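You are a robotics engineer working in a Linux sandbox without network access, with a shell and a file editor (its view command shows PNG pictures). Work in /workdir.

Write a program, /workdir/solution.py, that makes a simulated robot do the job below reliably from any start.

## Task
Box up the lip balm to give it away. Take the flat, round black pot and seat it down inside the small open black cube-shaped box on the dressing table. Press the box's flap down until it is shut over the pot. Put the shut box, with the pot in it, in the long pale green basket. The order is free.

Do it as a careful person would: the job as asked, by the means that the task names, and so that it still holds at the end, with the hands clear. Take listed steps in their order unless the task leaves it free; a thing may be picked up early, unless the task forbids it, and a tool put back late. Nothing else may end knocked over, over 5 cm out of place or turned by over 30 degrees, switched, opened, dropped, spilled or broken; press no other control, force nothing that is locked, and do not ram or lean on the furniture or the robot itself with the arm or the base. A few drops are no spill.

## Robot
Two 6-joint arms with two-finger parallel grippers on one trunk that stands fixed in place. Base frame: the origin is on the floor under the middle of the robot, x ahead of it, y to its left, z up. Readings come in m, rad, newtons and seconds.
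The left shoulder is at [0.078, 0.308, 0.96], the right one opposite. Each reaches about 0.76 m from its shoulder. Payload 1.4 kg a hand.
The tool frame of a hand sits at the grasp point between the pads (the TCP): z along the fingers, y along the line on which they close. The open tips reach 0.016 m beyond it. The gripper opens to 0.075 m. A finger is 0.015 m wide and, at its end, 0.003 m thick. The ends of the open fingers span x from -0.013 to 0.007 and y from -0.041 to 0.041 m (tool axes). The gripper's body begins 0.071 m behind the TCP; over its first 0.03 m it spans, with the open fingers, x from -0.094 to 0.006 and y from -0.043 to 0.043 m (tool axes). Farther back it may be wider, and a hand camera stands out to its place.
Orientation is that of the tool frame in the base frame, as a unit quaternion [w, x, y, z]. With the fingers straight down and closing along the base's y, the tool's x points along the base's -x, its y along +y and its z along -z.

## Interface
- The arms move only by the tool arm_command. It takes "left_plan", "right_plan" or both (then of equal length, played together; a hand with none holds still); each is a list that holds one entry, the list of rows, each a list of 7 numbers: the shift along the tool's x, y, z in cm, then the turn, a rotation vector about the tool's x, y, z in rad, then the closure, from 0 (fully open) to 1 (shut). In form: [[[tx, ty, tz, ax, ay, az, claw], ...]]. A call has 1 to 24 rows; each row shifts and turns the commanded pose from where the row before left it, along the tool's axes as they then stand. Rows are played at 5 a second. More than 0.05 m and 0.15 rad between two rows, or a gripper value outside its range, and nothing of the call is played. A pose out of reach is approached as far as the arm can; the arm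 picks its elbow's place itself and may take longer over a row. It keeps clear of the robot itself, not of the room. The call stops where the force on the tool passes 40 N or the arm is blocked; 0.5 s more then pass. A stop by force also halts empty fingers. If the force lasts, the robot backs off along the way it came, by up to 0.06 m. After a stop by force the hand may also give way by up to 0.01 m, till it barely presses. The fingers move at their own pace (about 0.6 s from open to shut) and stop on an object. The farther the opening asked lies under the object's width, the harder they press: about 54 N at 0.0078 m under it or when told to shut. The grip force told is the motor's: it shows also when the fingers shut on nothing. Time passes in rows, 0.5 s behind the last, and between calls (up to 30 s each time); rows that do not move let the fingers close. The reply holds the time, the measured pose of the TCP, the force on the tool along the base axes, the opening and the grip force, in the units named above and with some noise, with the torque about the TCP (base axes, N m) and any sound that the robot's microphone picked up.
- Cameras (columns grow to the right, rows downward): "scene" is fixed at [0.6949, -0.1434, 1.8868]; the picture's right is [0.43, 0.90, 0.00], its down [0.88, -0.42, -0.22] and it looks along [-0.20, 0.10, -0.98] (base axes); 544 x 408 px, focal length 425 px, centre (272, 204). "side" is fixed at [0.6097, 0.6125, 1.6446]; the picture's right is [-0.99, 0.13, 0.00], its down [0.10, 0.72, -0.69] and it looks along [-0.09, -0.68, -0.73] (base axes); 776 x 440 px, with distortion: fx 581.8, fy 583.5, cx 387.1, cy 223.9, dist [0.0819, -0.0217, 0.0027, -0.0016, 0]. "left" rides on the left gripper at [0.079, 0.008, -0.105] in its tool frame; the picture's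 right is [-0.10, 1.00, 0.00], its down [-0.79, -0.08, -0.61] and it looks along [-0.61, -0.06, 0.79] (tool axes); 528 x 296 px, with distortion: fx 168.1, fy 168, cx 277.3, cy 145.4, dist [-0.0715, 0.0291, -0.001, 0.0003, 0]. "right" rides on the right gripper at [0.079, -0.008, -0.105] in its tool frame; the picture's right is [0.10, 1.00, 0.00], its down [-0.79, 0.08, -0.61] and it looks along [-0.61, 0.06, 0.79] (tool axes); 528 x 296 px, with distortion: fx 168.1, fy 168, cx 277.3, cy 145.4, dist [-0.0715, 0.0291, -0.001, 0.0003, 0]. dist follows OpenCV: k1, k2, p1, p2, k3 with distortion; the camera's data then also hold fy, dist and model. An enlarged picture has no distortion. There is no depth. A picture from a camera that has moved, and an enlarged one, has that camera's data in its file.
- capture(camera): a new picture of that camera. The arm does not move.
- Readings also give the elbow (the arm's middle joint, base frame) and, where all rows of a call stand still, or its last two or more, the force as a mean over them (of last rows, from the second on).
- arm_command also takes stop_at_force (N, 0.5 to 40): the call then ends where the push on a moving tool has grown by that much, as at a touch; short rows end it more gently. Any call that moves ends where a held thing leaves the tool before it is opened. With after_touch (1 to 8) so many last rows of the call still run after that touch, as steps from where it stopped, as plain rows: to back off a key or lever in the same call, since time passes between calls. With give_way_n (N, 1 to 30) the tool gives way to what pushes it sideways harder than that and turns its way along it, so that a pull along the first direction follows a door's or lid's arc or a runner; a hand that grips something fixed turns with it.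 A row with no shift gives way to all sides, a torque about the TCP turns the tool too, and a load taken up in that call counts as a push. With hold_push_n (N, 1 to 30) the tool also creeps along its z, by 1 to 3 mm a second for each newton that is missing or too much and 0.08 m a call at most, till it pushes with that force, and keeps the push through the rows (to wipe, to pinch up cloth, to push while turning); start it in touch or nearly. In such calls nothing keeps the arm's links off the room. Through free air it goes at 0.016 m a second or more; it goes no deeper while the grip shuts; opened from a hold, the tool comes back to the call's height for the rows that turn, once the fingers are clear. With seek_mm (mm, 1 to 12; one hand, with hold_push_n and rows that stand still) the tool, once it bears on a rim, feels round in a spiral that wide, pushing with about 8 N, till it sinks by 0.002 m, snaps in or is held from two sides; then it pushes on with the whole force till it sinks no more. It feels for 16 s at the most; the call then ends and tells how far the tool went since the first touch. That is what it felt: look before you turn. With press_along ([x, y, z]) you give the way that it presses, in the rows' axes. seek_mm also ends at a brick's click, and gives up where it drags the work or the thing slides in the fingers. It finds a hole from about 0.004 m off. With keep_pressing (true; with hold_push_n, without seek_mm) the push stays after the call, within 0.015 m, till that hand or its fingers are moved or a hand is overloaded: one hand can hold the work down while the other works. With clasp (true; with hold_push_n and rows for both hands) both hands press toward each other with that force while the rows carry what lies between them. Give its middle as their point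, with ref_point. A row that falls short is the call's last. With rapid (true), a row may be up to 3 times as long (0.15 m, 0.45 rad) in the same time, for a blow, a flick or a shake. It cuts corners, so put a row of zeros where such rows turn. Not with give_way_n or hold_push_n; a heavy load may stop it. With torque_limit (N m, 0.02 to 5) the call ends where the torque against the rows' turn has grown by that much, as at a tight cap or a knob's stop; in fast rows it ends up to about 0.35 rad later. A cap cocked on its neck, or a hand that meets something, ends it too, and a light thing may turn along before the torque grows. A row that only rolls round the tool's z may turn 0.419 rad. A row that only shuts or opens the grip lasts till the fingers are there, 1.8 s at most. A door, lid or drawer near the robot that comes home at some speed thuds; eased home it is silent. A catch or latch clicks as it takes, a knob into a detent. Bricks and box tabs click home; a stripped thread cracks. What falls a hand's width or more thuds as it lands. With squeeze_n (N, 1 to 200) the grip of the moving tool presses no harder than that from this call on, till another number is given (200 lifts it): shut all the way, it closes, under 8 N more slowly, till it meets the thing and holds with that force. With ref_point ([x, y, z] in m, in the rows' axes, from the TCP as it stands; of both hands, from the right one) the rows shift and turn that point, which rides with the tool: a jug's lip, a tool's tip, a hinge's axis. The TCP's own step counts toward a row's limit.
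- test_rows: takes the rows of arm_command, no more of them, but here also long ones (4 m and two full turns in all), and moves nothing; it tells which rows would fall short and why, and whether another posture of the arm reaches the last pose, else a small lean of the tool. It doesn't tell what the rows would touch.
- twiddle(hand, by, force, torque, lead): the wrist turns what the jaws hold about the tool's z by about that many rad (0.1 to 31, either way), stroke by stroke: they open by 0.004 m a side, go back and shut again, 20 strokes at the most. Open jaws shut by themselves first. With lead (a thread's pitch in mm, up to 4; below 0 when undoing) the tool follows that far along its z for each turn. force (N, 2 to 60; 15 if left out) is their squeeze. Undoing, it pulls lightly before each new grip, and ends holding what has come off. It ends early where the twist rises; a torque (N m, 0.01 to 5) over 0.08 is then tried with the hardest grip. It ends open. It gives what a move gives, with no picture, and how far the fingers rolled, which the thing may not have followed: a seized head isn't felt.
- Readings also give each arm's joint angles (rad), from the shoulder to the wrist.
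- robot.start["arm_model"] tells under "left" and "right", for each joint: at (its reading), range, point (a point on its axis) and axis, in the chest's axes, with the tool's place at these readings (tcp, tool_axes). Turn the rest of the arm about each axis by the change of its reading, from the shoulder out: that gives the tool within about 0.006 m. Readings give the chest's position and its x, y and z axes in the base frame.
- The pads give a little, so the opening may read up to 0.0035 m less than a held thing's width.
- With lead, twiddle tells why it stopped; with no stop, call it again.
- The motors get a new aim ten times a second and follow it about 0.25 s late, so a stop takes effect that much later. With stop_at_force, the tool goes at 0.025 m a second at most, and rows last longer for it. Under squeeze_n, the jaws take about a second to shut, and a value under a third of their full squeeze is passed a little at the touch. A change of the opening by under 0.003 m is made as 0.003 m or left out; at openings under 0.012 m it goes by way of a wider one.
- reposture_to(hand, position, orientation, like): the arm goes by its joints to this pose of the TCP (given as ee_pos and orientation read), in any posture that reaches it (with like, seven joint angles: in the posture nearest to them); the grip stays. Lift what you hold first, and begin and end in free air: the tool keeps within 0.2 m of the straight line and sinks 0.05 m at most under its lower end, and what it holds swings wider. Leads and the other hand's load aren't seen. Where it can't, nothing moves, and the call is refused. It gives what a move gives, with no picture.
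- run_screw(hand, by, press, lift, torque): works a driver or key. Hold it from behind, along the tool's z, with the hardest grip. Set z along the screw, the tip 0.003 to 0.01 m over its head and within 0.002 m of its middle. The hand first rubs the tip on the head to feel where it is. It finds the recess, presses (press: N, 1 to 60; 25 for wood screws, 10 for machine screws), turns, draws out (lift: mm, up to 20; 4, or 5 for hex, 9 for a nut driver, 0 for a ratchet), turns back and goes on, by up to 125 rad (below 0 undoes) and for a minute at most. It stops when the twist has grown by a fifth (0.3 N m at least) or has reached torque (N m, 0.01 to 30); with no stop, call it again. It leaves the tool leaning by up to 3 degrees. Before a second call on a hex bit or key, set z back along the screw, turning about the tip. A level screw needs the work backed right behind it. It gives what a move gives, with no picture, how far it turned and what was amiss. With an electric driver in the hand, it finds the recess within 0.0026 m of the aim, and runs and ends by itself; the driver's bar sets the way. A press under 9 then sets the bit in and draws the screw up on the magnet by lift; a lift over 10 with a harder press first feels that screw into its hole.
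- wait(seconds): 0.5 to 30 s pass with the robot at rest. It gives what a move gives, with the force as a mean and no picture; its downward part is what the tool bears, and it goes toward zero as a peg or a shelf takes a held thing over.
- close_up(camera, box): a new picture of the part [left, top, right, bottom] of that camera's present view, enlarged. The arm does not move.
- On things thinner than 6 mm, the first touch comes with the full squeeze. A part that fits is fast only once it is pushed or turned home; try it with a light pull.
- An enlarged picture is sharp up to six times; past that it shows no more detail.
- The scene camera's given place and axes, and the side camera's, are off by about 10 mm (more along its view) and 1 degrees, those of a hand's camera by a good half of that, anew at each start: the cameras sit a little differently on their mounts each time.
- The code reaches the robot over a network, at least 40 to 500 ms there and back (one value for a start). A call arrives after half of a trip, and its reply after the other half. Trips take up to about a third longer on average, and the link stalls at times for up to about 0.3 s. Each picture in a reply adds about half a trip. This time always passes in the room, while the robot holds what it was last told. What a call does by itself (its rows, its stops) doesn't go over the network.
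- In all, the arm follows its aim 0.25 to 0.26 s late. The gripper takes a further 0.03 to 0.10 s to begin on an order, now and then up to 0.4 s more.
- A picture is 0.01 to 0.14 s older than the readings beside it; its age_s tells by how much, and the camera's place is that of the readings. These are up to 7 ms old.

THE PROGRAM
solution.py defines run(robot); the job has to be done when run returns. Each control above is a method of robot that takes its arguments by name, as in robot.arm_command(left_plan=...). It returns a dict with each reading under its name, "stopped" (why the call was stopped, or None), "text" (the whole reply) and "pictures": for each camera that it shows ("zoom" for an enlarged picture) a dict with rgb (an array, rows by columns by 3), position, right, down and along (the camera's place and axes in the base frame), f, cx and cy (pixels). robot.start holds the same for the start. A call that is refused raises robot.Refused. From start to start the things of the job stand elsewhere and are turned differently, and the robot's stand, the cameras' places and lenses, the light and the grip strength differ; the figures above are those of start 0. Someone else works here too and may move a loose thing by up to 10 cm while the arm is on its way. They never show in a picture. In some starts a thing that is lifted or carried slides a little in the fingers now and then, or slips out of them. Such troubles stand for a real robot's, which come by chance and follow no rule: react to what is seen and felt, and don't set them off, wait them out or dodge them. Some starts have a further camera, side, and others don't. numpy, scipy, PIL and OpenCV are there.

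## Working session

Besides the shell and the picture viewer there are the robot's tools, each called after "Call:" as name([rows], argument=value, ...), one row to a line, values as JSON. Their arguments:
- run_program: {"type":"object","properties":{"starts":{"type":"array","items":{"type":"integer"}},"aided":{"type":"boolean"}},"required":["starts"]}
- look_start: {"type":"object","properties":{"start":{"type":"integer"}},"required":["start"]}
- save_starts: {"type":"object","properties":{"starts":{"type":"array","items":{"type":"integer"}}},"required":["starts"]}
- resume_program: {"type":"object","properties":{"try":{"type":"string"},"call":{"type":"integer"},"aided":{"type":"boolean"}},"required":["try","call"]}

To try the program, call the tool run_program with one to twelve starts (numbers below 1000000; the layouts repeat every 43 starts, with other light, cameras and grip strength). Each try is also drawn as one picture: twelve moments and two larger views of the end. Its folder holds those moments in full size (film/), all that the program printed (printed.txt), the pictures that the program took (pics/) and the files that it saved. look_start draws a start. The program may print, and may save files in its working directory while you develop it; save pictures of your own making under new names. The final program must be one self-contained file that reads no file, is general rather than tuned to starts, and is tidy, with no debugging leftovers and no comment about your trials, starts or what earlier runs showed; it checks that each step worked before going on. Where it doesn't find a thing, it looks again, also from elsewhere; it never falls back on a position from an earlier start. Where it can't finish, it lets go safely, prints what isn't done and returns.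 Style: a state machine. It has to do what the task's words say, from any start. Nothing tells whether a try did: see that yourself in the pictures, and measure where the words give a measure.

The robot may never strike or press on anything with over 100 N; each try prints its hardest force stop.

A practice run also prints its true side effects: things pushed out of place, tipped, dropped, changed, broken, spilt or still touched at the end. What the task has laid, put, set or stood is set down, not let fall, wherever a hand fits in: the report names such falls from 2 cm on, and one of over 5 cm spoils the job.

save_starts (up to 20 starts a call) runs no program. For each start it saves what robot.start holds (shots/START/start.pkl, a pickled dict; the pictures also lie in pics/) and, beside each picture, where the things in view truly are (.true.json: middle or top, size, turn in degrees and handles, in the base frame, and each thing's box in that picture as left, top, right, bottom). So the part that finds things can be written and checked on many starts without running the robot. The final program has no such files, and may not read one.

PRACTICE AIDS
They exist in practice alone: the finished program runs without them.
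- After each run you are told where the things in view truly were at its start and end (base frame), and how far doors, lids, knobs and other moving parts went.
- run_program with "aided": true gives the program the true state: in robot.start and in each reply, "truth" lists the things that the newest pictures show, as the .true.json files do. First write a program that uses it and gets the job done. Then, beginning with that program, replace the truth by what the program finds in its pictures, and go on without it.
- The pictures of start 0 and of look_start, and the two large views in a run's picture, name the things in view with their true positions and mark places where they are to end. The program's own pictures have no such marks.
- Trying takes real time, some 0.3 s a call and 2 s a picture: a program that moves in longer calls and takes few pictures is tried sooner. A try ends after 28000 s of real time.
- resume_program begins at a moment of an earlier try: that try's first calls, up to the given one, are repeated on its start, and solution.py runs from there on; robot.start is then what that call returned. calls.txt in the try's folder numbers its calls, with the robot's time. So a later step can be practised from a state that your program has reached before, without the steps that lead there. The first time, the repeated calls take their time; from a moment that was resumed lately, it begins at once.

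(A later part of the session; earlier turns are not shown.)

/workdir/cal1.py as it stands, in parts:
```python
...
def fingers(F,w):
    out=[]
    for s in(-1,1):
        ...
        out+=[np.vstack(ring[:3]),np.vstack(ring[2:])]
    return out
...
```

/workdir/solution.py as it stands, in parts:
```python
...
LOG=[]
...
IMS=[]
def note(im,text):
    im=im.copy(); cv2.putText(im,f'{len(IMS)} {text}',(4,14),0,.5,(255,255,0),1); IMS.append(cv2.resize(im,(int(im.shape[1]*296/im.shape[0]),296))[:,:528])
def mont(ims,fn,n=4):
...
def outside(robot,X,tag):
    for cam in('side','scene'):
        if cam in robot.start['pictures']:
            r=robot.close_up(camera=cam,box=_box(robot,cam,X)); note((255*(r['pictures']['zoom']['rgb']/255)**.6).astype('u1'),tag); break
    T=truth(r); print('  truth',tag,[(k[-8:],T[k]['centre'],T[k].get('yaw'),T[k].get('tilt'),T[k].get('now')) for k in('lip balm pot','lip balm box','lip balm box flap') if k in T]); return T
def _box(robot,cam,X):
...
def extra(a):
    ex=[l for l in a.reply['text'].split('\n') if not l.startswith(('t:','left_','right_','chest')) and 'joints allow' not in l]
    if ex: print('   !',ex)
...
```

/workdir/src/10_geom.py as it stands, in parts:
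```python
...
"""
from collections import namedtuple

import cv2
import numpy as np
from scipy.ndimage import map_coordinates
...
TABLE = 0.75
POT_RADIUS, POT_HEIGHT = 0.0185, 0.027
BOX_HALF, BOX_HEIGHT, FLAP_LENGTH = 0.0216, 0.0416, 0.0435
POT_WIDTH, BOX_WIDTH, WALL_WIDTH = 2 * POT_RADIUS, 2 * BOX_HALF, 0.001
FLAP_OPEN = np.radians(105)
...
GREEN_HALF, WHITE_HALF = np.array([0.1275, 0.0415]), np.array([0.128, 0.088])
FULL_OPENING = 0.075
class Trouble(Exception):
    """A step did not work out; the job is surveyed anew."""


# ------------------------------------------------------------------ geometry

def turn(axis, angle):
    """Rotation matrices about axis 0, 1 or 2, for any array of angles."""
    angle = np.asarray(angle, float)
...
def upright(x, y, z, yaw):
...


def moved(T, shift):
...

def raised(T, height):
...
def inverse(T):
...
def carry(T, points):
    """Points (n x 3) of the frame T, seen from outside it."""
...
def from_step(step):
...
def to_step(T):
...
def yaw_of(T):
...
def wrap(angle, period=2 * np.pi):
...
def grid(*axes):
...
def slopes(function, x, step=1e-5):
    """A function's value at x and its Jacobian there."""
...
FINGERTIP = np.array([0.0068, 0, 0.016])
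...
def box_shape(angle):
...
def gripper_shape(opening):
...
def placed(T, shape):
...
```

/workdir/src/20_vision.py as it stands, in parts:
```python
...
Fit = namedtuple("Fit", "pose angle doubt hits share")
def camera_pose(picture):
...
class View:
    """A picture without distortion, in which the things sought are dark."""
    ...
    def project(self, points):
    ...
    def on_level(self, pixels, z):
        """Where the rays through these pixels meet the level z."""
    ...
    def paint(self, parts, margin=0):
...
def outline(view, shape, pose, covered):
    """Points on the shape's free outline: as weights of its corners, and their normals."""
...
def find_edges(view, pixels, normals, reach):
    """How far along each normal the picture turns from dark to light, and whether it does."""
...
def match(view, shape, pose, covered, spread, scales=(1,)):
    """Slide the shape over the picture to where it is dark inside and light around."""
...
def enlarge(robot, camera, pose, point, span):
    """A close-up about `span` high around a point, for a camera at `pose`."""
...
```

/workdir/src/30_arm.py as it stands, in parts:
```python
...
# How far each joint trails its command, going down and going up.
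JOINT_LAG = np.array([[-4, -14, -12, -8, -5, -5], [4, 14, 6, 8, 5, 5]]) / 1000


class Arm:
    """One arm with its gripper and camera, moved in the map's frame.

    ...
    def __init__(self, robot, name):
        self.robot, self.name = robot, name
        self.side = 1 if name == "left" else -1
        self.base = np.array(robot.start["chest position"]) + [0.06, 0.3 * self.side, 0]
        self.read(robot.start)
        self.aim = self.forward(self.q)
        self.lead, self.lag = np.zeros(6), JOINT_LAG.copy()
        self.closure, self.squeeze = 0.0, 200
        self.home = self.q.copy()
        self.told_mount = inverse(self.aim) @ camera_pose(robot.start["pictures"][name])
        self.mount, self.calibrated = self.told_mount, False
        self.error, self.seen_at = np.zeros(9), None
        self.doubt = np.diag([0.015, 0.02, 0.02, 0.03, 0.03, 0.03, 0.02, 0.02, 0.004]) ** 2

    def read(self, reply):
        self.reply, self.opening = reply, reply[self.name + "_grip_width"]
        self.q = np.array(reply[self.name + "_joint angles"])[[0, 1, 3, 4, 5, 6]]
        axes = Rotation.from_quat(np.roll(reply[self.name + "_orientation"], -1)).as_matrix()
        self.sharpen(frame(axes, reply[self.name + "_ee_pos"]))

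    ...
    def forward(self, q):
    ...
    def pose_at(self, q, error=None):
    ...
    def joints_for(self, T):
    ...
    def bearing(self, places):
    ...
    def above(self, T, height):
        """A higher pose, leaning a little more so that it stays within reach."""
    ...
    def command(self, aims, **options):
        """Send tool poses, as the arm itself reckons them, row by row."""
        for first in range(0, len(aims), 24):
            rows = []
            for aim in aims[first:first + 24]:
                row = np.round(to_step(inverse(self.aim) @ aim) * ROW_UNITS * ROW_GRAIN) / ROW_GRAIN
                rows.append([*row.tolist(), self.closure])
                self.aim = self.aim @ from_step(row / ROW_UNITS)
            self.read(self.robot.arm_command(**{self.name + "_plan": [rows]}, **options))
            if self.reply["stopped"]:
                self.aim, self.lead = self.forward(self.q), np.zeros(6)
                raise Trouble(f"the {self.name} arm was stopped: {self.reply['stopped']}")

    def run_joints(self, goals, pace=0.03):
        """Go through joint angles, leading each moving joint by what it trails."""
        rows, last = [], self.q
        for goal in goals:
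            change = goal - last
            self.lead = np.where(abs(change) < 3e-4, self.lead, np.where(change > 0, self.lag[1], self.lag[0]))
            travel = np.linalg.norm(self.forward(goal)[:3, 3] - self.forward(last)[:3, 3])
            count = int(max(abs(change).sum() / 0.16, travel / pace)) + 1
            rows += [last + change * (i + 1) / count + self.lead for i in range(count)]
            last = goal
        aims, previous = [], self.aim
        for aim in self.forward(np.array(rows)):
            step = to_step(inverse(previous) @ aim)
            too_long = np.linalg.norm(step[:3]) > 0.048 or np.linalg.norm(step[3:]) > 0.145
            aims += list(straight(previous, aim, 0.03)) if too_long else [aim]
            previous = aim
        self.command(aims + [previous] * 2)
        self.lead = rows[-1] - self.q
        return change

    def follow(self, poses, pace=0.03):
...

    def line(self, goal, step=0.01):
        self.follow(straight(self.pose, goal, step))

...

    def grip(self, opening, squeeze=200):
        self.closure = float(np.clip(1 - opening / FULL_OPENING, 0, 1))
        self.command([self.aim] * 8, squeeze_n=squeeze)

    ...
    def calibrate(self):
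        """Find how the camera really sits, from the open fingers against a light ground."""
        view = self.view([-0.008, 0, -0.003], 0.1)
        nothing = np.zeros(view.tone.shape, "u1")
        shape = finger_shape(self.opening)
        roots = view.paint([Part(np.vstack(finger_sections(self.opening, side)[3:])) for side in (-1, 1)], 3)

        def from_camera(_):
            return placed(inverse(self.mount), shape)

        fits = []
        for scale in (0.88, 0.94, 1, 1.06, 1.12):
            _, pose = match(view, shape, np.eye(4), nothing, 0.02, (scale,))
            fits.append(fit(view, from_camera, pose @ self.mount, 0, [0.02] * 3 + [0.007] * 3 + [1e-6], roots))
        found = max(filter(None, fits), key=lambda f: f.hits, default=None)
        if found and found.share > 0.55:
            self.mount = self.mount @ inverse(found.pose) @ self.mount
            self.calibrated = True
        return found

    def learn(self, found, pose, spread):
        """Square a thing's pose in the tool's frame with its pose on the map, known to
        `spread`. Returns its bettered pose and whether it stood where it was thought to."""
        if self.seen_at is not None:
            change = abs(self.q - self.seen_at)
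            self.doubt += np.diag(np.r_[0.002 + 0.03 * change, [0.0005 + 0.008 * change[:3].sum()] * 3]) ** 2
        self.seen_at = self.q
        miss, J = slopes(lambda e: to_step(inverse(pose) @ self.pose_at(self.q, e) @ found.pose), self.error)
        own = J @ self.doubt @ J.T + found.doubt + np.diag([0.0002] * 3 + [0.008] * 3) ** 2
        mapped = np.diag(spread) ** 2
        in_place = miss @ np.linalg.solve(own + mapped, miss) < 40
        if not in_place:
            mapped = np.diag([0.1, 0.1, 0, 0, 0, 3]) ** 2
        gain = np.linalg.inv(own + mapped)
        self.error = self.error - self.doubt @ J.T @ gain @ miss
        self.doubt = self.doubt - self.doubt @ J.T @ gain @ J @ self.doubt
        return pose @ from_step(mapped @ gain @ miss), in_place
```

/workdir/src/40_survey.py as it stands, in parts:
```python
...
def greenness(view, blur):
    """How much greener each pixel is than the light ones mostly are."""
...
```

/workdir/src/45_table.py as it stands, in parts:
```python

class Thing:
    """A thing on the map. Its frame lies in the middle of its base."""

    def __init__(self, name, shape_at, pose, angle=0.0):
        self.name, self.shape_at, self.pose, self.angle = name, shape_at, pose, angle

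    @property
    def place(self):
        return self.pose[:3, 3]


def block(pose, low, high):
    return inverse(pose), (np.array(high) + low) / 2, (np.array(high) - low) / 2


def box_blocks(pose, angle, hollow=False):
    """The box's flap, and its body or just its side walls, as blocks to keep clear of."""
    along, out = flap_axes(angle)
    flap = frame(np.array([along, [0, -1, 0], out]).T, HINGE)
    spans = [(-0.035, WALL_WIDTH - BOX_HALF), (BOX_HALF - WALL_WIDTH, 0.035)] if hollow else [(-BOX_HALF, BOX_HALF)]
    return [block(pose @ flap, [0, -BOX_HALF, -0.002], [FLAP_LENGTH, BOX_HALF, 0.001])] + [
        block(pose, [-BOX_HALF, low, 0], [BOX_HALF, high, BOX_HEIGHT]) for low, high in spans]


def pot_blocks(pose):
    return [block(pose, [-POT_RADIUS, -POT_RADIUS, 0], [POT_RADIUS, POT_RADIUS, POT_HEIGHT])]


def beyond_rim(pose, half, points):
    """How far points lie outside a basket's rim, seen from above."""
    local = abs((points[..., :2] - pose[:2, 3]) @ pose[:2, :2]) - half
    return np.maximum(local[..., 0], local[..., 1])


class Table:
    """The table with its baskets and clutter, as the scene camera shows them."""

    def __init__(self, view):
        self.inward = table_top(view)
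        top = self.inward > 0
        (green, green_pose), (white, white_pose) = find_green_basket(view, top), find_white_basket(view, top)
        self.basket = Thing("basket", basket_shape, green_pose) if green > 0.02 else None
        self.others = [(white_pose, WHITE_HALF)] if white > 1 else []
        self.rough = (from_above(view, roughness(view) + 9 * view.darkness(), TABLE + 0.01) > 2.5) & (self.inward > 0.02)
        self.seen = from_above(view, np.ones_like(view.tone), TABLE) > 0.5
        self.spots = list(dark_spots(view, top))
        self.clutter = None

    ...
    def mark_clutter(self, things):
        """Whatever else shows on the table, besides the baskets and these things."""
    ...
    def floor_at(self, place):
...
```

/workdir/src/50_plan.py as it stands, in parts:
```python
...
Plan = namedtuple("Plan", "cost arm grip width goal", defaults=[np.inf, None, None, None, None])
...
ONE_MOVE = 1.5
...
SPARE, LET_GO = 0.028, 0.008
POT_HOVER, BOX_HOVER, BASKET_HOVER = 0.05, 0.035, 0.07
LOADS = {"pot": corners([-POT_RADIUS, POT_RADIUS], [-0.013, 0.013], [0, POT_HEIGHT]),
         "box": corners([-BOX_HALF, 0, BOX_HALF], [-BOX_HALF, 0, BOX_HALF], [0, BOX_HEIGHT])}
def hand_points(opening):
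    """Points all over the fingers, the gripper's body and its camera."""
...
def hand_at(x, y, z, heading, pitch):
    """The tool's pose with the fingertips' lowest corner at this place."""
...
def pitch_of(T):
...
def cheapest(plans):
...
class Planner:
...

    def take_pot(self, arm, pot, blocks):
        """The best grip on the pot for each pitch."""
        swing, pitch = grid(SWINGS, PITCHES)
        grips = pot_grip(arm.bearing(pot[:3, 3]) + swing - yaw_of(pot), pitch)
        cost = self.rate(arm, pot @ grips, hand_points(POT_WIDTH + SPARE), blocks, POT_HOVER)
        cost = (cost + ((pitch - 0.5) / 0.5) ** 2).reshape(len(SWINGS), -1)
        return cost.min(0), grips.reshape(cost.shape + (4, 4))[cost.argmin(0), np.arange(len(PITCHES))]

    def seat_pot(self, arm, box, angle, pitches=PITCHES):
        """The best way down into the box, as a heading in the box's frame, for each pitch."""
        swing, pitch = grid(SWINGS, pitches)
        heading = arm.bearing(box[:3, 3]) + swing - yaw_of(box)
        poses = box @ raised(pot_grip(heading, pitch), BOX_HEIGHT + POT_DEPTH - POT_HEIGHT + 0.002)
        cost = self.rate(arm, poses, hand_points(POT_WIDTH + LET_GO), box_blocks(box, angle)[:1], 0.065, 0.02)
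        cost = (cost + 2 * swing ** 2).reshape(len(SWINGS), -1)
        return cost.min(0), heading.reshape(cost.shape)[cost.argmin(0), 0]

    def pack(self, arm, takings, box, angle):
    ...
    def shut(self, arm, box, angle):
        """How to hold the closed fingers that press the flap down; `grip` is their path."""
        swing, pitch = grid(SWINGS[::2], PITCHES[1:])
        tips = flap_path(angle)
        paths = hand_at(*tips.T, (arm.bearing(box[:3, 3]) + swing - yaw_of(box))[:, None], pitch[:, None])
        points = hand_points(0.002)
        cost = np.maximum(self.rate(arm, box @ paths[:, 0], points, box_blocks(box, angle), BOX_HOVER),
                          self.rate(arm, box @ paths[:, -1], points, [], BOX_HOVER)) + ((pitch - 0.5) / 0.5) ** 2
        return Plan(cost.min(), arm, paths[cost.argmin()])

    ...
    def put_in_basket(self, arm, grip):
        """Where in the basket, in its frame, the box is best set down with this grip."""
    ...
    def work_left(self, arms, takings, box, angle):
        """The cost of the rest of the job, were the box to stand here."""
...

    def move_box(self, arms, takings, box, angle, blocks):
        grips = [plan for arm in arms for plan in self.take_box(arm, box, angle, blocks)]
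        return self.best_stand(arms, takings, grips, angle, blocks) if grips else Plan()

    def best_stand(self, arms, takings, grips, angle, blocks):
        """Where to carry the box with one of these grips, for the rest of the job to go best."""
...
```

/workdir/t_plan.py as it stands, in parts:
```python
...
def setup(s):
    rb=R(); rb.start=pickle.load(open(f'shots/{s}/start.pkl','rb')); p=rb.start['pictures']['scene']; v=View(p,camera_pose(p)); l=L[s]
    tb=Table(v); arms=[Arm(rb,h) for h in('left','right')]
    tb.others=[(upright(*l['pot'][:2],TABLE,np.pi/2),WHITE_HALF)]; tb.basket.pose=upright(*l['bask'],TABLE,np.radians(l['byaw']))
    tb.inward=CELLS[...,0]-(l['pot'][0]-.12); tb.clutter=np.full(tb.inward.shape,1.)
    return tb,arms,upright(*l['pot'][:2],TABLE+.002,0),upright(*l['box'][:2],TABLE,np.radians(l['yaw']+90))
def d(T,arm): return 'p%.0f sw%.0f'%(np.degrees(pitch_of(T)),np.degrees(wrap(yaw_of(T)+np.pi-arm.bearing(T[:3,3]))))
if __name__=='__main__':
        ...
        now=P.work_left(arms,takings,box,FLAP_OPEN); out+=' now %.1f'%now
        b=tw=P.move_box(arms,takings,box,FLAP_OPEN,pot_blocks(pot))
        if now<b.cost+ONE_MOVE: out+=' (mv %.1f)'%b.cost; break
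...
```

```bash
cd /workdir && python3 - <<'EOF'
s=open('src/30_arm.py').read()
s=s.replace('''JOINT_LAG = np.array([[-4, -14, -12, -8, -5, -5], [4, 14, 6, 8, 5, 5]]) / 1000
''','''JOINT_LAG = np.array([[-4, -14, -12, -8, -5, -5], [4, 14, 6, 8, 5, 5]]) / 1000
SHOULDER = np.eye(6)[1]
HOP = np.array([0.042, 0.042, 0.042, 0.02, 0.015, 0.01, 0.005, 0, 0, 0])
PARKED = np.array([-0.8, 0.1, 1.72, 1.32, np.pi / 2, 0])
''')
a=s.index('        self.lead, self.lag = '); b=s.index('    def read(')
s=s[:a]+'''        self.lead, self.hopping = np.zeros(6), False
        self.closure, self.clicked = 0.0, False
        self.mount = inverse(self.aim) @ camera_pose(robot.start["pictures"][name])
        self.calibrated = False
        self.forget()

    def forget(self):
        self.error, self.seen_at = np.zeros(9), None
        self.doubt = np.diag([0.015, 0.02, 0.02, 0.03, 0.03, 0.03, 0.022, 0.022, 0.004]) ** 2

'''+s[b:]
s=s.replace('''        self.reply, self.opening = reply, reply[self.name + "_grip_width"]
''','''        self.opening = reply[self.name + "_grip_width"]
''')
s=s.replace('''            self.read(self.robot.arm_command(**{self.name + "_plan": [rows]}, **options))
            if self.reply["stopped"]:
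                self.aim, self.lead = self.forward(self.q), np.zeros(6)
                raise Trouble(f"the {self.name} arm was stopped: {self.reply['stopped']}")
''','''            reply = self.robot.arm_command(**{self.name + "_plan": [rows]}, **options)
            self.read(reply)
            self.clicked |= "click" in reply["text"]
            if reply["stopped"]:
                self.aim, self.lead, self.hopping = self.forward(self.q), np.zeros(6), False
                raise Trouble(f"the {self.name} arm was stopped: {reply['stopped']}")
''')
s=s.replace("np.where(change > 0, self.lag[1], self.lag[0])","np.where(change > 0, JOINT_LAG[1], JOINT_LAG[0])")
s=s.replace('''        self.lead = rows[-1] - self.q
        return change
''','''        self.lead, self.hopping = rows[-1] - self.q, False
''')
a=s.index('    def line('); b=s.index('    def grip(')
s=s[:a]+'''    def descend(self, goal):
        """Get over the goal early, then come straight down onto it."""
        height = self.pose[2, 3] - goal[2, 3]
        self.follow(np.array([self.above(goal, h) for h in np.linspace(0.8 * height, 0, int(abs(height) / 0.007) + 2)]))

    def rise(self, height):
        """Go straight up, or as nearly so as the reach allows."""
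        start = self.pose
        goals, room = self.joints_for(np.array([self.above(start, h) for h in np.arange(0.01, height + 0.005, 0.01)]))
        self.run_joints(goals if room.min() > -0.003 else [self.q - SHOULDER * height / 0.55])

    def steer(self, point, target):
        """The change of shoulder and wrist that brings a point of the tool onto a target."""
        now, J = slopes(lambda q: carry(self.pose_at(q), point[None])[0], self.q)
        change = np.zeros(6)
        change[[1, 3, 4]] = np.linalg.solve(J[:, [1, 3, 4]], target - now)
        return change

    def aim_joints(self, aims):
        self.command(list(self.forward(np.array(aims))))
        self.lead = aims[-1] - self.q

    def settle(self, point, target, within, tries, short=0):
        """Bring a point of the tool to where `short` more of the shoulder takes it onto a target.
        Small steps stick, so the hand hops and lands anew, aiming off by part of its last miss.
        Returns whether it stood right already."""
        for count in range(tries):
            miss = self.steer(point, target) - SHOULDER * short
            if 0.2 * abs(miss[3:5]).max() < within and abs(miss[1]) < 0.0045:
                return count == 0
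            aim = self.q + (self.lead + 0.65 * miss if self.hopping else SHOULDER * JOINT_LAG[1] + miss)
            self.aim_joints([aim - SHOULDER * up for up in HOP])
            self.hopping = True
        return False

    def dip(self, angle):
        """Lower the hand by the shoulder alone, which keeps the wrist as it is."""
        self.aim_joints([self.q + self.lead + SHOULDER * angle * part for part in (0.35, 0.7, 1, 1, 1)])

'''+s[b:]
s=s.replace('''            self.calibrated = True
        return found
''','''            self.calibrated = True
''')
a=s.index('    def learn(')
s=s[:a]+'''    def learn(self, found, pose, spread):
        """Square a thing's pose in the tool's frame with its pose on the map, known to
        `spread`. Returns its bettered pose, or None if the two cannot be squared."""
        if self.seen_at is not None:
            change = abs(self.q - self.seen_at)
            self.doubt += np.diag(np.r_[0.002 + 0.03 * change, [0.0005 + 0.008 * change[:3].sum()] * 3]) ** 2
        self.seen_at = self.q
        miss, J = slopes(lambda e: to_step(inverse(pose) @ self.pose_at(self.q, e) @ found.pose), self.error)
        mapped = np.diag(spread) ** 2
        gain = np.linalg.inv(J @ self.doubt @ J.T + found.doubt + np.diag([0.0002] * 3 + [0.008] * 3) ** 2 + mapped)
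        if miss @ gain @ miss > 50:
            return None
        self.error = self.error - self.doubt @ J.T @ gain @ miss
        self.doubt = self.doubt - self.doubt @ J.T @ gain @ J @ self.doubt
        return pose @ from_step(mapped @ gain @ miss)
'''
open('src/30_arm.py','w').write(s)

s=open('src/45_table.py').read()
a=s.index('class Thing'); b=s.index('def block(')
s=s[:a]+'''class Thing:
    """A thing on the map. Its frame lies in the middle of its base."""

    angle, span, freedom = 0.0, 0.09, (0.1, 1e-4)
    spread = np.array([0.0015, 0.0015, 0, 0, 0, 0.02])

    def __init__(self, pose):
        self.pose = pose

    @property
    def place(self):
        return self.pose[:3, 3]

    def fit(self, view, pose, angle, covered, spread, tilt=0.05):
        """Find the thing in a view, within about `spread` of a guess."""
        scales = (0.9, 0.95, 1, 1.05, 1.1) if spread > 0.012 else (1,)
        pose = match(view, self.shape_at(angle), pose, covered, spread, scales)[1]
        return fit(view, self.shape_at, pose, angle, [2 * spread] * 3 + [tilt, tilt, *self.freedom], covered)


class Pot(Thing):
    name, height, shape_at, freedom = "pot", POT_HEIGHT, staticmethod(pot_shape), (1e-4, 1e-4)
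    spread = np.array([0.0015, 0.0015, 0, 0, 0, 10])

    def blocks(self):
        return [block(self.pose, [-POT_RADIUS, -POT_RADIUS, 0], [POT_RADIUS, POT_RADIUS, POT_HEIGHT])]


class Box(Thing):
    name, height, shape_at, freedom = "box", 0.06, staticmethod(box_shape), (0.1, 0.06)
    angle, span = FLAP_OPEN, 0.115
    # While the hinge's side is in doubt: how well each side fits the scene camera's picture.
    votes = None

    def blocks(self):
        return box_blocks(self.pose, self.angle)


class Basket(Thing):
    name, height, shape_at, span = "basket", 0.08, staticmethod(basket_shape), 0.22
    spread = np.array([0.006, 0.006, 0, 0, 0, 0.04])

    def fit(self, view, pose, angle, covered, spread, tilt=0.05):
        view.tone = np.clip(120 - 1600 * greenness(view, 1.5), 20, 140).astype("f")
        return super().fit(view, pose, angle, covered, spread, tilt)


'''+s[b:]
a=s.index('def pot_blocks'); b=s.index('def beyond_rim')
s=s[:a]+s[b:]
s=s.replace('Thing("basket", basket_shape, green_pose)','Basket(green_pose)')
open('src/45_table.py','w').write(s)
s=open('t_plan.py').read().replace("pot_blocks(pot)","Pot(pot).blocks()"); open('t_plan.py','w').write(s)

s=open('src/50_plan.py').read()
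s=s.replace('''    def take_pot(''','''    def route(self, arm, goal, points, blocks):
        """Joint angles on the way to a goal, with the shoulder raised no more than it takes to keep clear."""
        best = -np.inf, None
        for first, last in sorted(zip(*grid(*[[0, 0.04, 0.08, 0.13, 0.2, 0.3]] * 2)), key=sum):
            stops = np.array([arm.q, arm.q - SHOULDER * first, goal - SHOULDER * last, goal])
            poses = arm.pose_at(np.vstack([np.linspace(a, b, n) for a, b, n in zip(stops, stops[1:], (5, 40, 5))]))
            gaps = self.table.gaps(carry(poses, points), blocks)
            away = np.linalg.norm(poses[:, None, :2, 3] - poses[[0, -1], :2, 3], axis=-1)
            needed = np.minimum((gaps[[0, -1]] + 0.15 * away[..., None]).min(1), 0.022)
            best = max(best, ((gaps - needed).min(), stops[1:]), key=lambda pair: pair[0])
            if best[0] > -0.002:
                break
        return best[1]

    @staticmethod
    def vantage(arm, place, way):
        """A pose from which the hand's camera has a good view of a place; there are three ways."""
        back, height, pitch, swing = [(0.09, 0.13, 0.5, 0), (0.05, 0.15, 0.3, 0.5), (0.12, 0.12, 0.65, -0.5)][way]
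        heading, more = arm.bearing(place) + swing, np.arange(0, 0.3, 0.01)
        poses = hand_at(place[0] - (back + more) * np.cos(heading), place[1] - (back + more) * np.sin(heading),
                        TABLE + height, heading, pitch + more)
        return poses[np.minimum(arm.joints_for(poses)[1], 0.012).argmax()]

    def take_pot(''')
open('src/50_plan.py','w').write(s)
EOF
cat > src/60_job.py <<'EOF'


# ------------------------------------------------------------------- the job

Load = namedtuple("Load", "arm thing width held")
QUARTERS = upright(0, 0, 0, np.arange(4) * np.pi / 2)
ANY_FLAP = np.radians([0, 20, 45, 75, 105, 130])
MOST_SETBACKS, MOST_MOVES = 10, 4
NO_FIT = Fit(None, 0, None, 0, 0)


def good(found):
    return found.hits >= 40 and found.share >= 0.5


def levelled(pose, z):
    return upright(*pose[:2, 3], z, yaw_of(pose))


class Job:
    """The state machine. Each state does its step, checks it, and returns the next state."""

    def __init__(self, robot):
        self.robot = robot
        self.arms = [Arm(robot, "left"), Arm(robot, "right")]
        self.table = self.planner = self.plan = self.pot = self.box = self.load = None
        self.strangers = []
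        self.packed = self.pressed = self.shut = self.delivered = False
        self.setbacks = self.moves = 0
        self.trouble = None

    def run(self):
        state = self.survey
        while state:
            try:
                state = state()
            except (Trouble, self.robot.Refused) as trouble:
                self.trouble, self.setbacks = trouble, self.setbacks + 1
                state = self.recover if self.setbacks < MOST_SETBACKS else self.give_up

    # ---- states

    def survey(self):
        """Map the table with the arms out of the way."""
        for arm in self.arms:
            self.park(arm)
        picture = self.robot.capture(camera="scene")["pictures"]["scene"]
        table = Table(View(picture, camera_pose(picture)))
        if table.basket is None:
            raise Trouble("the green basket is not in sight")
        pot, box = self.identify(table, camera_pose(picture))
        table.mark_clutter(filter(None, [pot, box]))
        self.table, self.planner, self.pot = table, Planner(table), pot
        self.packed = self.packed and pot is None
        in_basket = [spot for spot in table.spots if beyond_rim(table.basket.pose, GREEN_HALF, spot) < -0.008]
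        self.delivered = self.packed and self.shut and bool(in_basket)
        if self.delivered:
            return self.finish
        if box is None or (pot is None and not self.packed):
            raise Trouble(f"the {'pot' if box else 'box'} is not in sight")
        self.recognise(box)
        return self.get_bearings if box.votes is not None or self.lost_arms() else self.choose

    def get_bearings(self):
        """Tie the arms to the map at the box, and see on which side its hinge is."""
        by_distance = sorted(self.arms, key=lambda arm: np.linalg.norm(self.box.place - arm.base))
        for arm in by_distance:
            if arm.seen_at is None or self.box.votes is not None:
                self.inspect(arm, self.box)
                self.park(arm)
        return self.survey

    def choose(self):
        """Take the next step where the box stands, or move it first if that is better."""
        planner, box = self.planner, self.box
        takings = self.takings()
        if self.pot and not takings:
            raise Trouble("no hand can get at the pot")
        cost = planner.work_left(self.arms, takings, box.pose, box.angle)
        if self.moves < MOST_MOVES and cost > planner.least_placing + ONE_MOVE + 1:
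            self.plan = planner.move_box(self.arms, takings, box.pose, box.angle, self.blocks(box))
            if self.plan.cost + ONE_MOVE * (1 + self.moves) < cost:
                return self.move_box
        if self.pot:
            state, plans = self.fetch_pot, [planner.pack(arm, takings[arm], box.pose, box.angle) for arm in takings]
        elif not self.shut:
            state, plans = self.shut_flap, [planner.shut(arm, box.pose, box.angle) for arm in self.arms]
        else:
            state, plans = self.deliver, [planner.deliver(arm, box.pose) for arm in self.arms]
        self.plan = self.feasible(cheapest(plans), "work on the box")
        return state

    def move_box(self):
        arm, box, takings = self.plan.arm, self.box, self.takings()
        self.inspect(arm, box)
        self.take(self.plan, box, BOX_HOVER)
        self.moves += 1
        as_held = Plan(0, arm, inverse(self.load.held), self.load.width)
        plan = self.planner.best_stand(self.arms, takings, [as_held], box.angle, self.blocks(box))
        self.set_down(self.feasible(plan, "stand the box elsewhere").goal, BOX_HOVER, SPARE)
        return self.survey

    def fetch_pot(self):
        arm = self.plan.arm
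        self.inspect(arm, self.box)
        self.inspect(arm, self.pot)
        takings = self.planner.take_pot(arm, self.pot.pose, self.box.blocks())
        plan = self.planner.pack(arm, takings, self.box.pose, self.box.angle)
        self.take(self.feasible(plan, "bring the pot into the box"), self.pot, POT_HOVER)
        return self.seat_pot

    def seat_pot(self):
        arm, box = self.load.arm, self.box
        for _ in range(4):
            self.travel(arm, arm.above(self.over_box(), 0.055))
            self.look(arm, box)
            self.feel_load()
            arm.descend(arm.above(self.over_box(), 0.011))
            if self.line_up_pot() and self.lower_pot():
                self.let_go(LET_GO, 0.06)
                self.packed, self.pot = True, None
                return self.survey
            arm.rise(0.06)
            self.look(arm, box, touched=True)
            self.feel_load()
        raise Trouble("the pot does not go into the box")

    def shut_flap(self):
        arm, box = self.plan.arm, self.box
        self.inspect(arm, box)
        arm.grip(0.002)
        for _ in range(3):
            path = self.feasible(self.planner.shut(arm, box.pose, box.angle), "press the flap").grip
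            self.travel(arm, arm.above(box.pose @ path[-1], 0.06))
            self.look(arm, box)
            path = box.pose @ path
            self.travel(arm, arm.above(path[0], 0.022))
            arm.descend(path[0])
            self.pressed, arm.clicked = True, False
            arm.follow(raised(path[1:], 0.001))
            while not arm.clicked and arm.lead[1] < 0.035 and arm.pose[2, 3] > path[-1, 2, 3] - 0.007:
                arm.dip(0.006)
            arm.rise(0.05)
            self.look(arm, box, touched=True, angles=ANY_FLAP, likely=0)
            if arm.clicked and box.angle < 0.3:
                self.shut, box.angle = True, 0
                return self.choose
        raise Trouble("the flap does not stay shut")

    def deliver(self):
        arm, box, basket = self.plan.arm, self.box, self.table.basket
        self.inspect(arm, basket)
        self.inspect(arm, box)
        self.planner = Planner(self.table)
        self.take(self.feasible(self.planner.deliver(arm, box.pose), "deliver the box"), box, BOX_HOVER)
        self.travel(arm, arm.above(self.in_basket() @ inverse(self.load.held), BASKET_HOVER))
        self.look(arm, basket)
        self.feel_load()
        self.set_down(self.in_basket(), BASKET_HOVER, LET_GO)
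        return self.survey

    def recover(self):
        """Put back what is held, get the hands clear, and start over from a new survey."""
        if self.load and self.holds():
            load = self.load
            self.load = load._replace(held=load.held)
            load.arm.rise(0.03)
            self.set_down(load.thing.pose, BASKET_HOVER, LET_GO * 2)
        self.load = None
        return self.survey

    def give_up(self):
        for step in [self.recover] + [partial(self.park, arm) for arm in self.arms]:
            with suppress(Trouble, self.robot.Refused):
                step()
        steps = {"put the pot in the box": self.packed, "shut the flap": self.shut,
                 "put the box in the green basket": self.delivered}
        print(f"Not done: {'; '.join(step for step, done in steps.items() if not done)}. Last, {self.trouble}.")

    def finish(self):
        print("Done: the pot is in the shut box, and the box is in the green basket.")

    # ---- seeing

    def identify(self, table, camera):
        """The pot and the box among the table's dark spots, from close-ups by the scene camera."""
        pot, box = Pot(None), Box(None)
        if self.box:
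            box.angle = self.box.angle
        best = {pot: 0, box: 0}
        for spot in table.spots:
            if any(np.linalg.norm(spot - stranger) < 0.012 for stranger in self.strangers):
                continue
            view = View(enlarge(self.robot, "scene", camera, spot + [0, 0, 0.025], 0.16), camera)
            nothing = np.zeros(view.tone.shape, "u1")
            turned = upright(*spot, np.radians(np.arange(0, 360, 15)))
            pose = max((match(view, box_shape(box.angle), guess, nothing, 0.012) for guess in turned), key=lambda m: m[0])[1]
            sides = [box.fit(view, pose @ quarter, box.angle, nothing, 0.012, 0.015) or NO_FIT for quarter in QUARTERS]
            fits = {pot: pot.fit(view, turned[0], 0, nothing, 0.012, 0.015) or NO_FIT,
                    box: max(sides, key=lambda found: found.share)}
            thing = max(fits, key=lambda thing: fits[thing].share)
            found = fits[thing]
            if not good(found):
                if not self.box:
                    self.strangers.append(spot)
            elif found.share > best[thing]:
                middle = carry(found.pose, np.array([[0, 0, 0.025]]))
                floor = table.floor_at(spot)
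                thing.pose = upright(*view.on_level(view.project(middle), floor + 0.025)[0, :2], floor, yaw_of(found.pose))
                best[thing] = found.share
                if thing is box:
                    shares = [side.share for side in sides]
                    box.votes = np.roll(shares, -np.argmax(shares))
        return [thing if best[thing] else None for thing in (pot, box)]

    def recognise(self, box):
        """A box that stands where it was left has its hinge where it was."""
        last, self.box = self.box, box
        if last is None:
            return
        change = wrap(yaw_of(last.pose) - yaw_of(box.pose))
        if np.linalg.norm(box.place - last.place) < 0.02 and abs(wrap(change, np.pi / 2)) < 0.3:
            if last.votes is None:
                box.pose, box.votes = box.pose @ QUARTERS[round(change / (np.pi / 2)) % 4], None
        else:
            for arm in self.arms:
                arm.forget()

    def lost_arms(self):
        return [arm for arm in self.arms if arm.seen_at is None]

    def inspect(self, arm, thing):
        """Look at a thing from well above, and from elsewhere if it isn't made out."""
        for other in self.arms:
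            if other is not arm:
                self.park(other)
        if arm.closure > 0:
            arm.grip(FULL_OPENING)
        for way in range(3):
            self.travel(arm, self.planner.vantage(arm, thing.place, way))
            if not arm.calibrated:
                arm.calibrate()
            with suppress(Unseen):
                if arm.calibrated:
                    doubtful = thing is self.box and self.pressed and not self.shut
                    return self.look(arm, thing, far=True, angles=ANY_FLAP if doubtful else None)
        arm.forget()
        raise Trouble(f"the {arm.name} camera does not find the {thing.name}")

    def sight(self, arm, thing, guesses, spread):
        """A close-up by a hand's camera, and the fit of each guess (pose, angle) in it."""
        back = inverse(arm.pose)
        view = arm.view(carry(back @ thing.pose, np.array([[0, 0, thing.height / 2]]))[0], thing.span + 2 * spread)
        load = placed(self.load.held, self.load.thing.shape_at(self.load.thing.angle)) if self.load else []
        covered = view.paint(gripper_shape(arm.opening) + load, 4)
        return [thing.fit(view, back @ pose, angle, covered, spread) or NO_FIT for pose, angle in guesses]

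    def look(self, arm, thing, far=False, touched=False, angles=None, likely=None):
        """Bring the arm's bearings and the thing's place up to date from where the hand is."""
        votes = thing.votes if thing is self.box and thing.votes is not None else [0]
        likely = thing.angle if likely is None else likely
        sides, angles = grid(np.arange(len(votes)), [likely] if angles is None else angles)
        poses = thing.pose @ QUARTERS[sides]
        fits = self.sight(arm, thing, zip(poses, angles), 0.035 if arm.seen_at is None else 0.015 if far else 0.008)
        scores = [found.share + votes[side] / 2 - 0.03 * abs(angle - likely) for found, side, angle in zip(fits, sides, angles)]
        best = np.argmax(scores)
        if not good(fits[best]):
            raise Unseen(f"the {arm.name} camera does not find the {thing.name}")
        spread = np.maximum(thing.spread, [0.008, 0.008, 0, 0, 0, 0.2]) if touched else thing.spread
        pose = arm.learn(fits[best], poses[best], spread)
        if pose is None:
            arm.forget()
            raise Trouble(f"the {thing.name} is not where it was")
        thing.pose, thing.spread = levelled(pose, thing.place[2]), np.minimum(thing.spread, Pot.spread)
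        if thing is self.box:
            thing.angle, thing.votes = 0 if self.shut else max(fits[best].angle, 0.01), None

    def holds(self):
        return self.load.width - 0.006 < self.load.arm.opening < self.load.width + 0.016

    def feel_load(self):
        """Check that the load is still held, and see how it sits in the fingers."""
        arm, thing, _, held = self.load
        view = arm.view(carry(held, np.array([[0, 0, 0.02]]))[0], thing.span)
        covered = view.paint(gripper_shape(arm.opening + 0.001), 3)
        guesses = [from_step(np.r_[0, 0, 0, 0, pivot, 0]) @ held for pivot in (0, -0.15, 0.15, -0.3, 0.3)]
        fits = [fit(view, thing.shape_at, pose, thing.angle, [0.005] * 3 + [0.06, 0.06, *thing.freedom], covered) or NO_FIT
                for pose in guesses]
        found = max(fits, key=lambda found: found.hits * (1.1 if found is fits[0] else 1))
        if not self.holds() or not good(found):
            if self.load.width == WALL_WIDTH:
                self.load = None
            raise Trouble(f"the {thing.name} is not held properly")
        self.load = self.load._replace(held=found.pose)

    # ---- moving

    def blocks(self, *left_out):
        return [part for thing in (self.pot, self.box) if thing and thing not in left_out for part in thing.blocks()]

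    def takings(self):
        """The hands that can take the pot, with their grips on it."""
        takings = {arm: self.planner.take_pot(arm, self.pot.pose, self.box.blocks()) for arm in self.arms if self.pot}
        return {arm: grips for arm, grips in takings.items() if grips[0].min() < np.inf}

    @staticmethod
    def feasible(plan, purpose):
        if plan.cost == np.inf:
            raise Trouble(f"there is no way to {purpose}")
        return plan

    def travel(self, arm, pose):
        goal, room = arm.joints_for(pose)
        if room < -0.003:
            raise Trouble(f"a pose is out of the {arm.name} arm's reach")
        self.travel_joints(arm, goal)

    def travel_joints(self, arm, goal):
        points, blocks = hand_points(arm.opening), self.blocks()
        if self.load:
            points = np.vstack([points, carry(self.load.held, LOADS[self.load.thing.name])])
            blocks = self.blocks(self.load.thing)
        arm.run_joints(self.planner.route(arm, goal, points, blocks) if self.planner else [goal])

    def park(self, arm):
        if abs(arm.q - PARKED).max() > 0.1:
            if carry(arm.pose, FINGERTIP[None])[0, 2] < TABLE + 0.07:
                arm.grip(min(arm.opening + LET_GO, FULL_OPENING))
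                arm.rise(0.06)
            self.travel_joints(arm, PARKED)

    def take(self, plan, thing, hover):
        arm = plan.arm
        arm.grip(plan.width + SPARE)
        self.travel(arm, arm.above(thing.pose @ plan.grip, hover))
        self.look(arm, thing)
        goal = thing.pose @ plan.grip
        arm.descend(goal)
        arm.settle(FINGERTIP, carry(goal, FINGERTIP[None])[0], 0.002, 3)
        held = inverse(arm.pose) @ thing.pose
        arm.grip(0, 22 if thing is self.pot else 14)
        middle = carry(held, carry(plan.grip, np.zeros((1, 3))))[0]
        self.load = Load(arm, thing, plan.width, moved(held, [0, -middle[1], 0]))
        if not self.holds():
            raise Trouble(f"the fingers missed the {thing.name}")
        arm.rise(0.06 if thing is self.pot else 0.03)
        self.feel_load()

    def set_down(self, goal, hover, more):
        arm, thing, _, held = self.load
        pose = goal @ inverse(held)
        self.travel(arm, arm.above(pose, hover))
        arm.descend(pose)
        thing.pose = levelled(arm.pose @ held, self.table.floor_at(goal[:3, 3]))
        self.let_go(more, 0.07)

    def let_go(self, more, height):
        arm, _, width, _ = self.load
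        arm.grip(max(width, arm.opening) + more)
        self.load = None
        arm.rise(height)

    def in_basket(self):
        plan = self.planner.put_in_basket(self.load.arm, inverse(self.load.held))
        return self.table.basket.pose @ self.feasible(plan, "set the box in the basket").goal

    def over_box(self):
        """The tool's pose at which the pot's base lies level in the box's mouth."""
        grip = inverse(self.load.held)
        cost, heading = self.planner.seat_pot(self.load.arm, self.box.pose, self.box.angle, [pitch_of(grip)])
        self.feasible(Plan(cost[0]), "bring the pot into the box")
        return self.box.pose @ upright(0, 0, BOX_HEIGHT, heading[0] - yaw_of(grip) - np.pi) @ grip

    def line_up_pot(self):
        """Hover just over the mouth till a fresh look shows the pot lined up with it."""
        arm, base = self.load.arm, self.load.held[:3, 3]
        for count in range(7):
            self.look(arm, self.box)
            if arm.settle(base, self.box.place + [0, 0, BOX_HEIGHT - 0.001], 0.0006 + 0.0001 * count, 5, 0.013) and arm.hopping:
                return True
        return False

    def lower_pot(self):
        """Take the pot down till the fingers near the rim; it has gone in if the box kept its place."""
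        arm, box, held = self.load.arm, self.box, self.load.held
        rim = box.place + [0, 0, BOX_HEIGHT]
        for _ in range(4):
            height = (arm.pose @ held)[2, 3] - rim[2]
            if height > -0.003:
                arm.dip((height + 0.004) / 0.55)
        depth = carry(inverse(held), FINGERTIP[None])[0, 2] - 0.003
        arm.run_joints([arm.q + arm.steer(held[:3, 3], rim - [0, 0, depth])])
        found = self.sight(arm, box, [(box.pose, box.angle)], 0.008)[0]
        if not good(found):
            return False
        base = to_step(inverse(found.pose) @ held)
        return abs(base[:2]).max() < 0.0035 and base[2] < BOX_HEIGHT - 0.006


def run(robot):
    Job(robot).run()
EOF
python3 - <<'EOF'
s=open('/workdir/src/10_geom.py').read()
s=s.replace("from collections import namedtuple\n","from collections import namedtuple\nfrom contextlib import suppress\nfrom functools import partial\n")
s=s.replace('''surveyed anew."""

''','''surveyed anew."""


class Unseen(Trouble):
    """A picture does not show the thing sought."""

''',1)
open('/workdir/src/10_geom.py','w').write(s)
EOF
cat > src/x_log.py <<'EOF'


# ---- dev logging (not part of the final program)
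import pickle,sys,time,traceback
np.set_printoptions(precision=1,suppress=True,linewidth=200)
U=np.array([1000,1000,1000,57.3,57.3,57.3]); IMS=[]; LOG=[]; DEV={'truth':{}}
def draw(view,shape,pose,covered):
    im=(255*(view.rgb/255)**.6).astype('u1').copy()
    try:
        w,n=outline(view,shape,pose,covered); P=view.project(carry(pose,w@np.vstack([p.points for p in shape]))); o,c=find_edges(view,P,n,2.5)
        for p,oo,cc in zip(P,o,c): cv2.circle(im,(int(p[0]+.5),int(p[1]+.5)),1,(0,255,0) if cc and abs(oo)<.9 else (255,0,0) if cc else (0,100,255),-1)
    except Exception as e: pass
    return im
def note(im,text):
    im=cv2.resize(im,(int(im.shape[1]*222/im.shape[0]),222),interpolation=cv2.INTER_AREA)[:,:396].copy(); cv2.putText(im,f'{len(IMS)} {text}',(4,14),0,.5,(255,255,0),1); IMS.append(im)
def dump():
    for k in range(0,len(IMS),30):
        ims=IMS[k:k+30]; M=np.zeros((222*((len(ims)+4)//5),396*5,3),'u1')
        for i,im in enumerate(ims): M[222*(i//5):222*(i//5+1),396*(i%5):396*(i%5)+im.shape[1]]=im
        cv2.imwrite(f'm{k//30}.jpg',M[...,::-1])
    pickle.dump(LOG,open('log.pkl','wb'))
FITS=[]; _fit=fit
def fit(view,shape_at,pose,angle,spread,covered,*a):
    F=_fit(view,shape_at,pose,angle,spread,covered,*a); FITS.append((view,shape_at,pose,angle,covered,F)); return F
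def flush(tag):
    views=[]
    for f in FITS:
        if not any(f[0] is v for v in views): views.append(f[0])
    for v in views:
        fs=[f for f in FITS if f[0] is v]; b=max(fs,key=lambda f:f[5].share if f[5] else -1); F=b[5]
        print('    #%d %s'%(len(IMS),tag),' '.join('%.2f'%f[5].share if f[5] else '-' for f in fs),('hits %d fl %.0f sd %s'%(F.hits,np.degrees(F.angle),np.sqrt(np.diag(F.doubt))[:3]*1000)) if F else '')
        LOG.append(dict(n=len(IMS),tag=tag,jpg=cv2.imencode('.png',v.rgb)[1],f=v.f,c=v.centre+.5,pose=v.pose,cov=np.packbits(b[4]),guess=[(f[2],f[3]) for f in fs],fit=F and tuple(F),truth=dict(DEV['truth'])))
        note(draw(v,b[1](F.angle if F else b[3]),F.pose if F else b[2],b[4]),tag)
    FITS.clear()
def tr():
    T=DEV['truth']; return ' '.join('%s=%s'%(k.split()[-1],T[k].get('now') if 'flap' in k else (T[k].get('centre'),T[k].get('yaw'),T[k].get('tilt'))) for k in('lip balm pot','lip balm box','lip balm box flap') if k in T)
def dd(T,arm): return 'p%.0f sw%.0f'%(np.degrees(pitch_of(T)),np.degrees(wrap(yaw_of(T)+np.pi-arm.bearing(T[:3,3]))))
def hook(cls,name,before=None,after=None):
    f=getattr(cls,name)
    def g(self,*a,**k):
        if before: before(self,*a,**k)
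        try: r=f(self,*a,**k)
        except Exception as e:
            flush(name)
            if not getattr(e,'told',0): print('  !! %s in %s: %s'%(type(e).__name__,name,e)); e.told=1
            raise
        if after: after(self,r,*a,**k)
        return r
    g.__name__=name; setattr(cls,name,g)
for n in('survey','get_bearings','choose','move_box','fetch_pot','seat_pot','shut_flap','deliver','recover','give_up','finish'):
    hook(Job,n,lambda j,n=n:print(n.upper(),'t=%.0f real=%.0f'%(DEV.get('t',0),time.time()-DEV['t0']),('%s %.1f w=%s'%(j.plan.arm.name,j.plan.cost,j.plan.width)) if n in('move_box','fetch_pot','shut_flap','deliver') else ''))
def _id(j,r,*a):
    flush('scene'); print('  pot',r[0] and r[0].place*1000,'box',r[1] and (r[1].place*1000,round(np.degrees(yaw_of(r[1].pose))),r[1].votes*100),'|',tr())
hook(Job,'identify',after=_id)
hook(Arm,'calibrate',after=lambda a,r:flush('cal '+a.name))
hook(Job,'sight',after=lambda j,r,arm,th,*a:flush(arm.name[0]+' '+th.name))
hook(Arm,'learn',lambda a,F,M,sp:print('      miss',to_step(inverse(M)@a.pose@F.pose)*U,'yaw %.0f'%np.degrees(yaw_of(M))))
def _fl(j): DEV['h']=j.load.held
def _fl2(j,r):
    flush('held'); g=inverse(j.load.held); print('      slid',to_step(inverse(DEV['h'])@j.load.held)*U,'tip',carry(g,FINGERTIP[None])[0]*1000,'pitch %.0f'%np.degrees(pitch_of(g)),'w %.1f'%(j.load.arm.opening*1000),tr())
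hook(Job,'feel_load',_fl,_fl2)
hook(Job,'take',lambda j,p,th,h:print('  take',th.name,dd(th.pose@p.grip,p.arm),'tip',carry(p.grip,FINGERTIP[None])[0]*1000))
hook(Job,'set_down',lambda j,g,h,m:print('  set_down',g[:3,3]*1000,dd(g@inverse(j.load.held),j.load.arm)))
hook(Job,'let_go',lambda j,*a:print('  let_go at',(j.load.arm.pose@j.load.held)[:3,3]*1000,'in box',(inverse(j.box.pose)@j.load.arm.pose@j.load.held)[:3,3]*1000))
def _st(a,r,p,t,w,n,short=0): m=a.steer(p,t)-SHOULDER*short; print('      settle',r,np.array([m[3]*200,m[4]*200,m[1]*550]),'calls',DEV['n']-DEV['n0'])
hook(Arm,'settle',lambda a,*k:DEV.update(n0=DEV['n']),_st)
def _dip(a,r,x): j=DEV['job']; print('      dip %.1f'%(x*1000),'lead %.0f'%(a.lead[1]*1000),(inverse(j.box.pose)@a.pose@(j.load.held[:,3] if j.load else np.r_[FINGERTIP,1]))[:3]*1000,a.clicked)
hook(Arm,'dip',after=_dip)
def _lp(j,r): F=LOG[-1]['fit']; print('      lowered',r,F and to_step(inverse(F[0])@j.load.held)[:3]*1000,'box moved',F and to_step(inverse(j.box.pose)@j.load.arm.pose@F[0])*U,tr())
hook(Job,'lower_pot',after=_lp)
hook(Job,'over_box',after=lambda j,r:print('  over_box',dd(r,j.load.arm),'hinge rel %.0f'%np.degrees(wrap(yaw_of(j.box.pose)-yaw_of(r)-np.pi))))
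class Spy:
    def __init__(s,r): s.r=r; s.start=r.start; s.Refused=r.Refused
    def __getattr__(s,n):
        def g(**k):
            r=getattr(s.r,n)(**k); DEV['n']+=1
            if 't' in r: DEV['t']=r['t']
            if 'truth' in r and r.get('pictures'): DEV['truth']={t['name']:t for t in r['truth']}
            if n=='capture': LOG.append(dict(tag='capture',pic=r['pictures']['scene'],fit=None,truth=dict(DEV['truth'])))
            if n=='arm_command':
                ex=[l for l in r['text'].split('\n') if not l.startswith(('t:','left_','right_','chest')) and 'joints allow' not in l]
                if ex: print('   says',ex)
            return r
        return g
def run(robot):
    out=sys.stdout; sys.stdout=open('out.txt','w',buffering=1); DEV.update(t0=time.time(),n=0)
    try: DEV['job']=j=Job(Spy(robot)); j.run()
    except Exception: traceback.print_exc(file=sys.stdout)
    finally: flush('end'); dump(); print('setbacks',j.setbacks,'moves',j.moves,'delivered',j.delivered,'calls',DEV['n'],file=out)
EOF
cat > mk.sh <<'EOF'
#!/bin/bash
cd /workdir; ./build.sh 10_geom.py 20_vision.py 30_arm.py 40_survey.py 45_table.py 50_plan.py 60_job.py "$@" && python3 -c "import solution"
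EOF
chmod +x mk.sh; ./mk.sh x_log.py; python3 -m pyflakes solution.py 2>/dev/null | head
```

```text
(no output)
```

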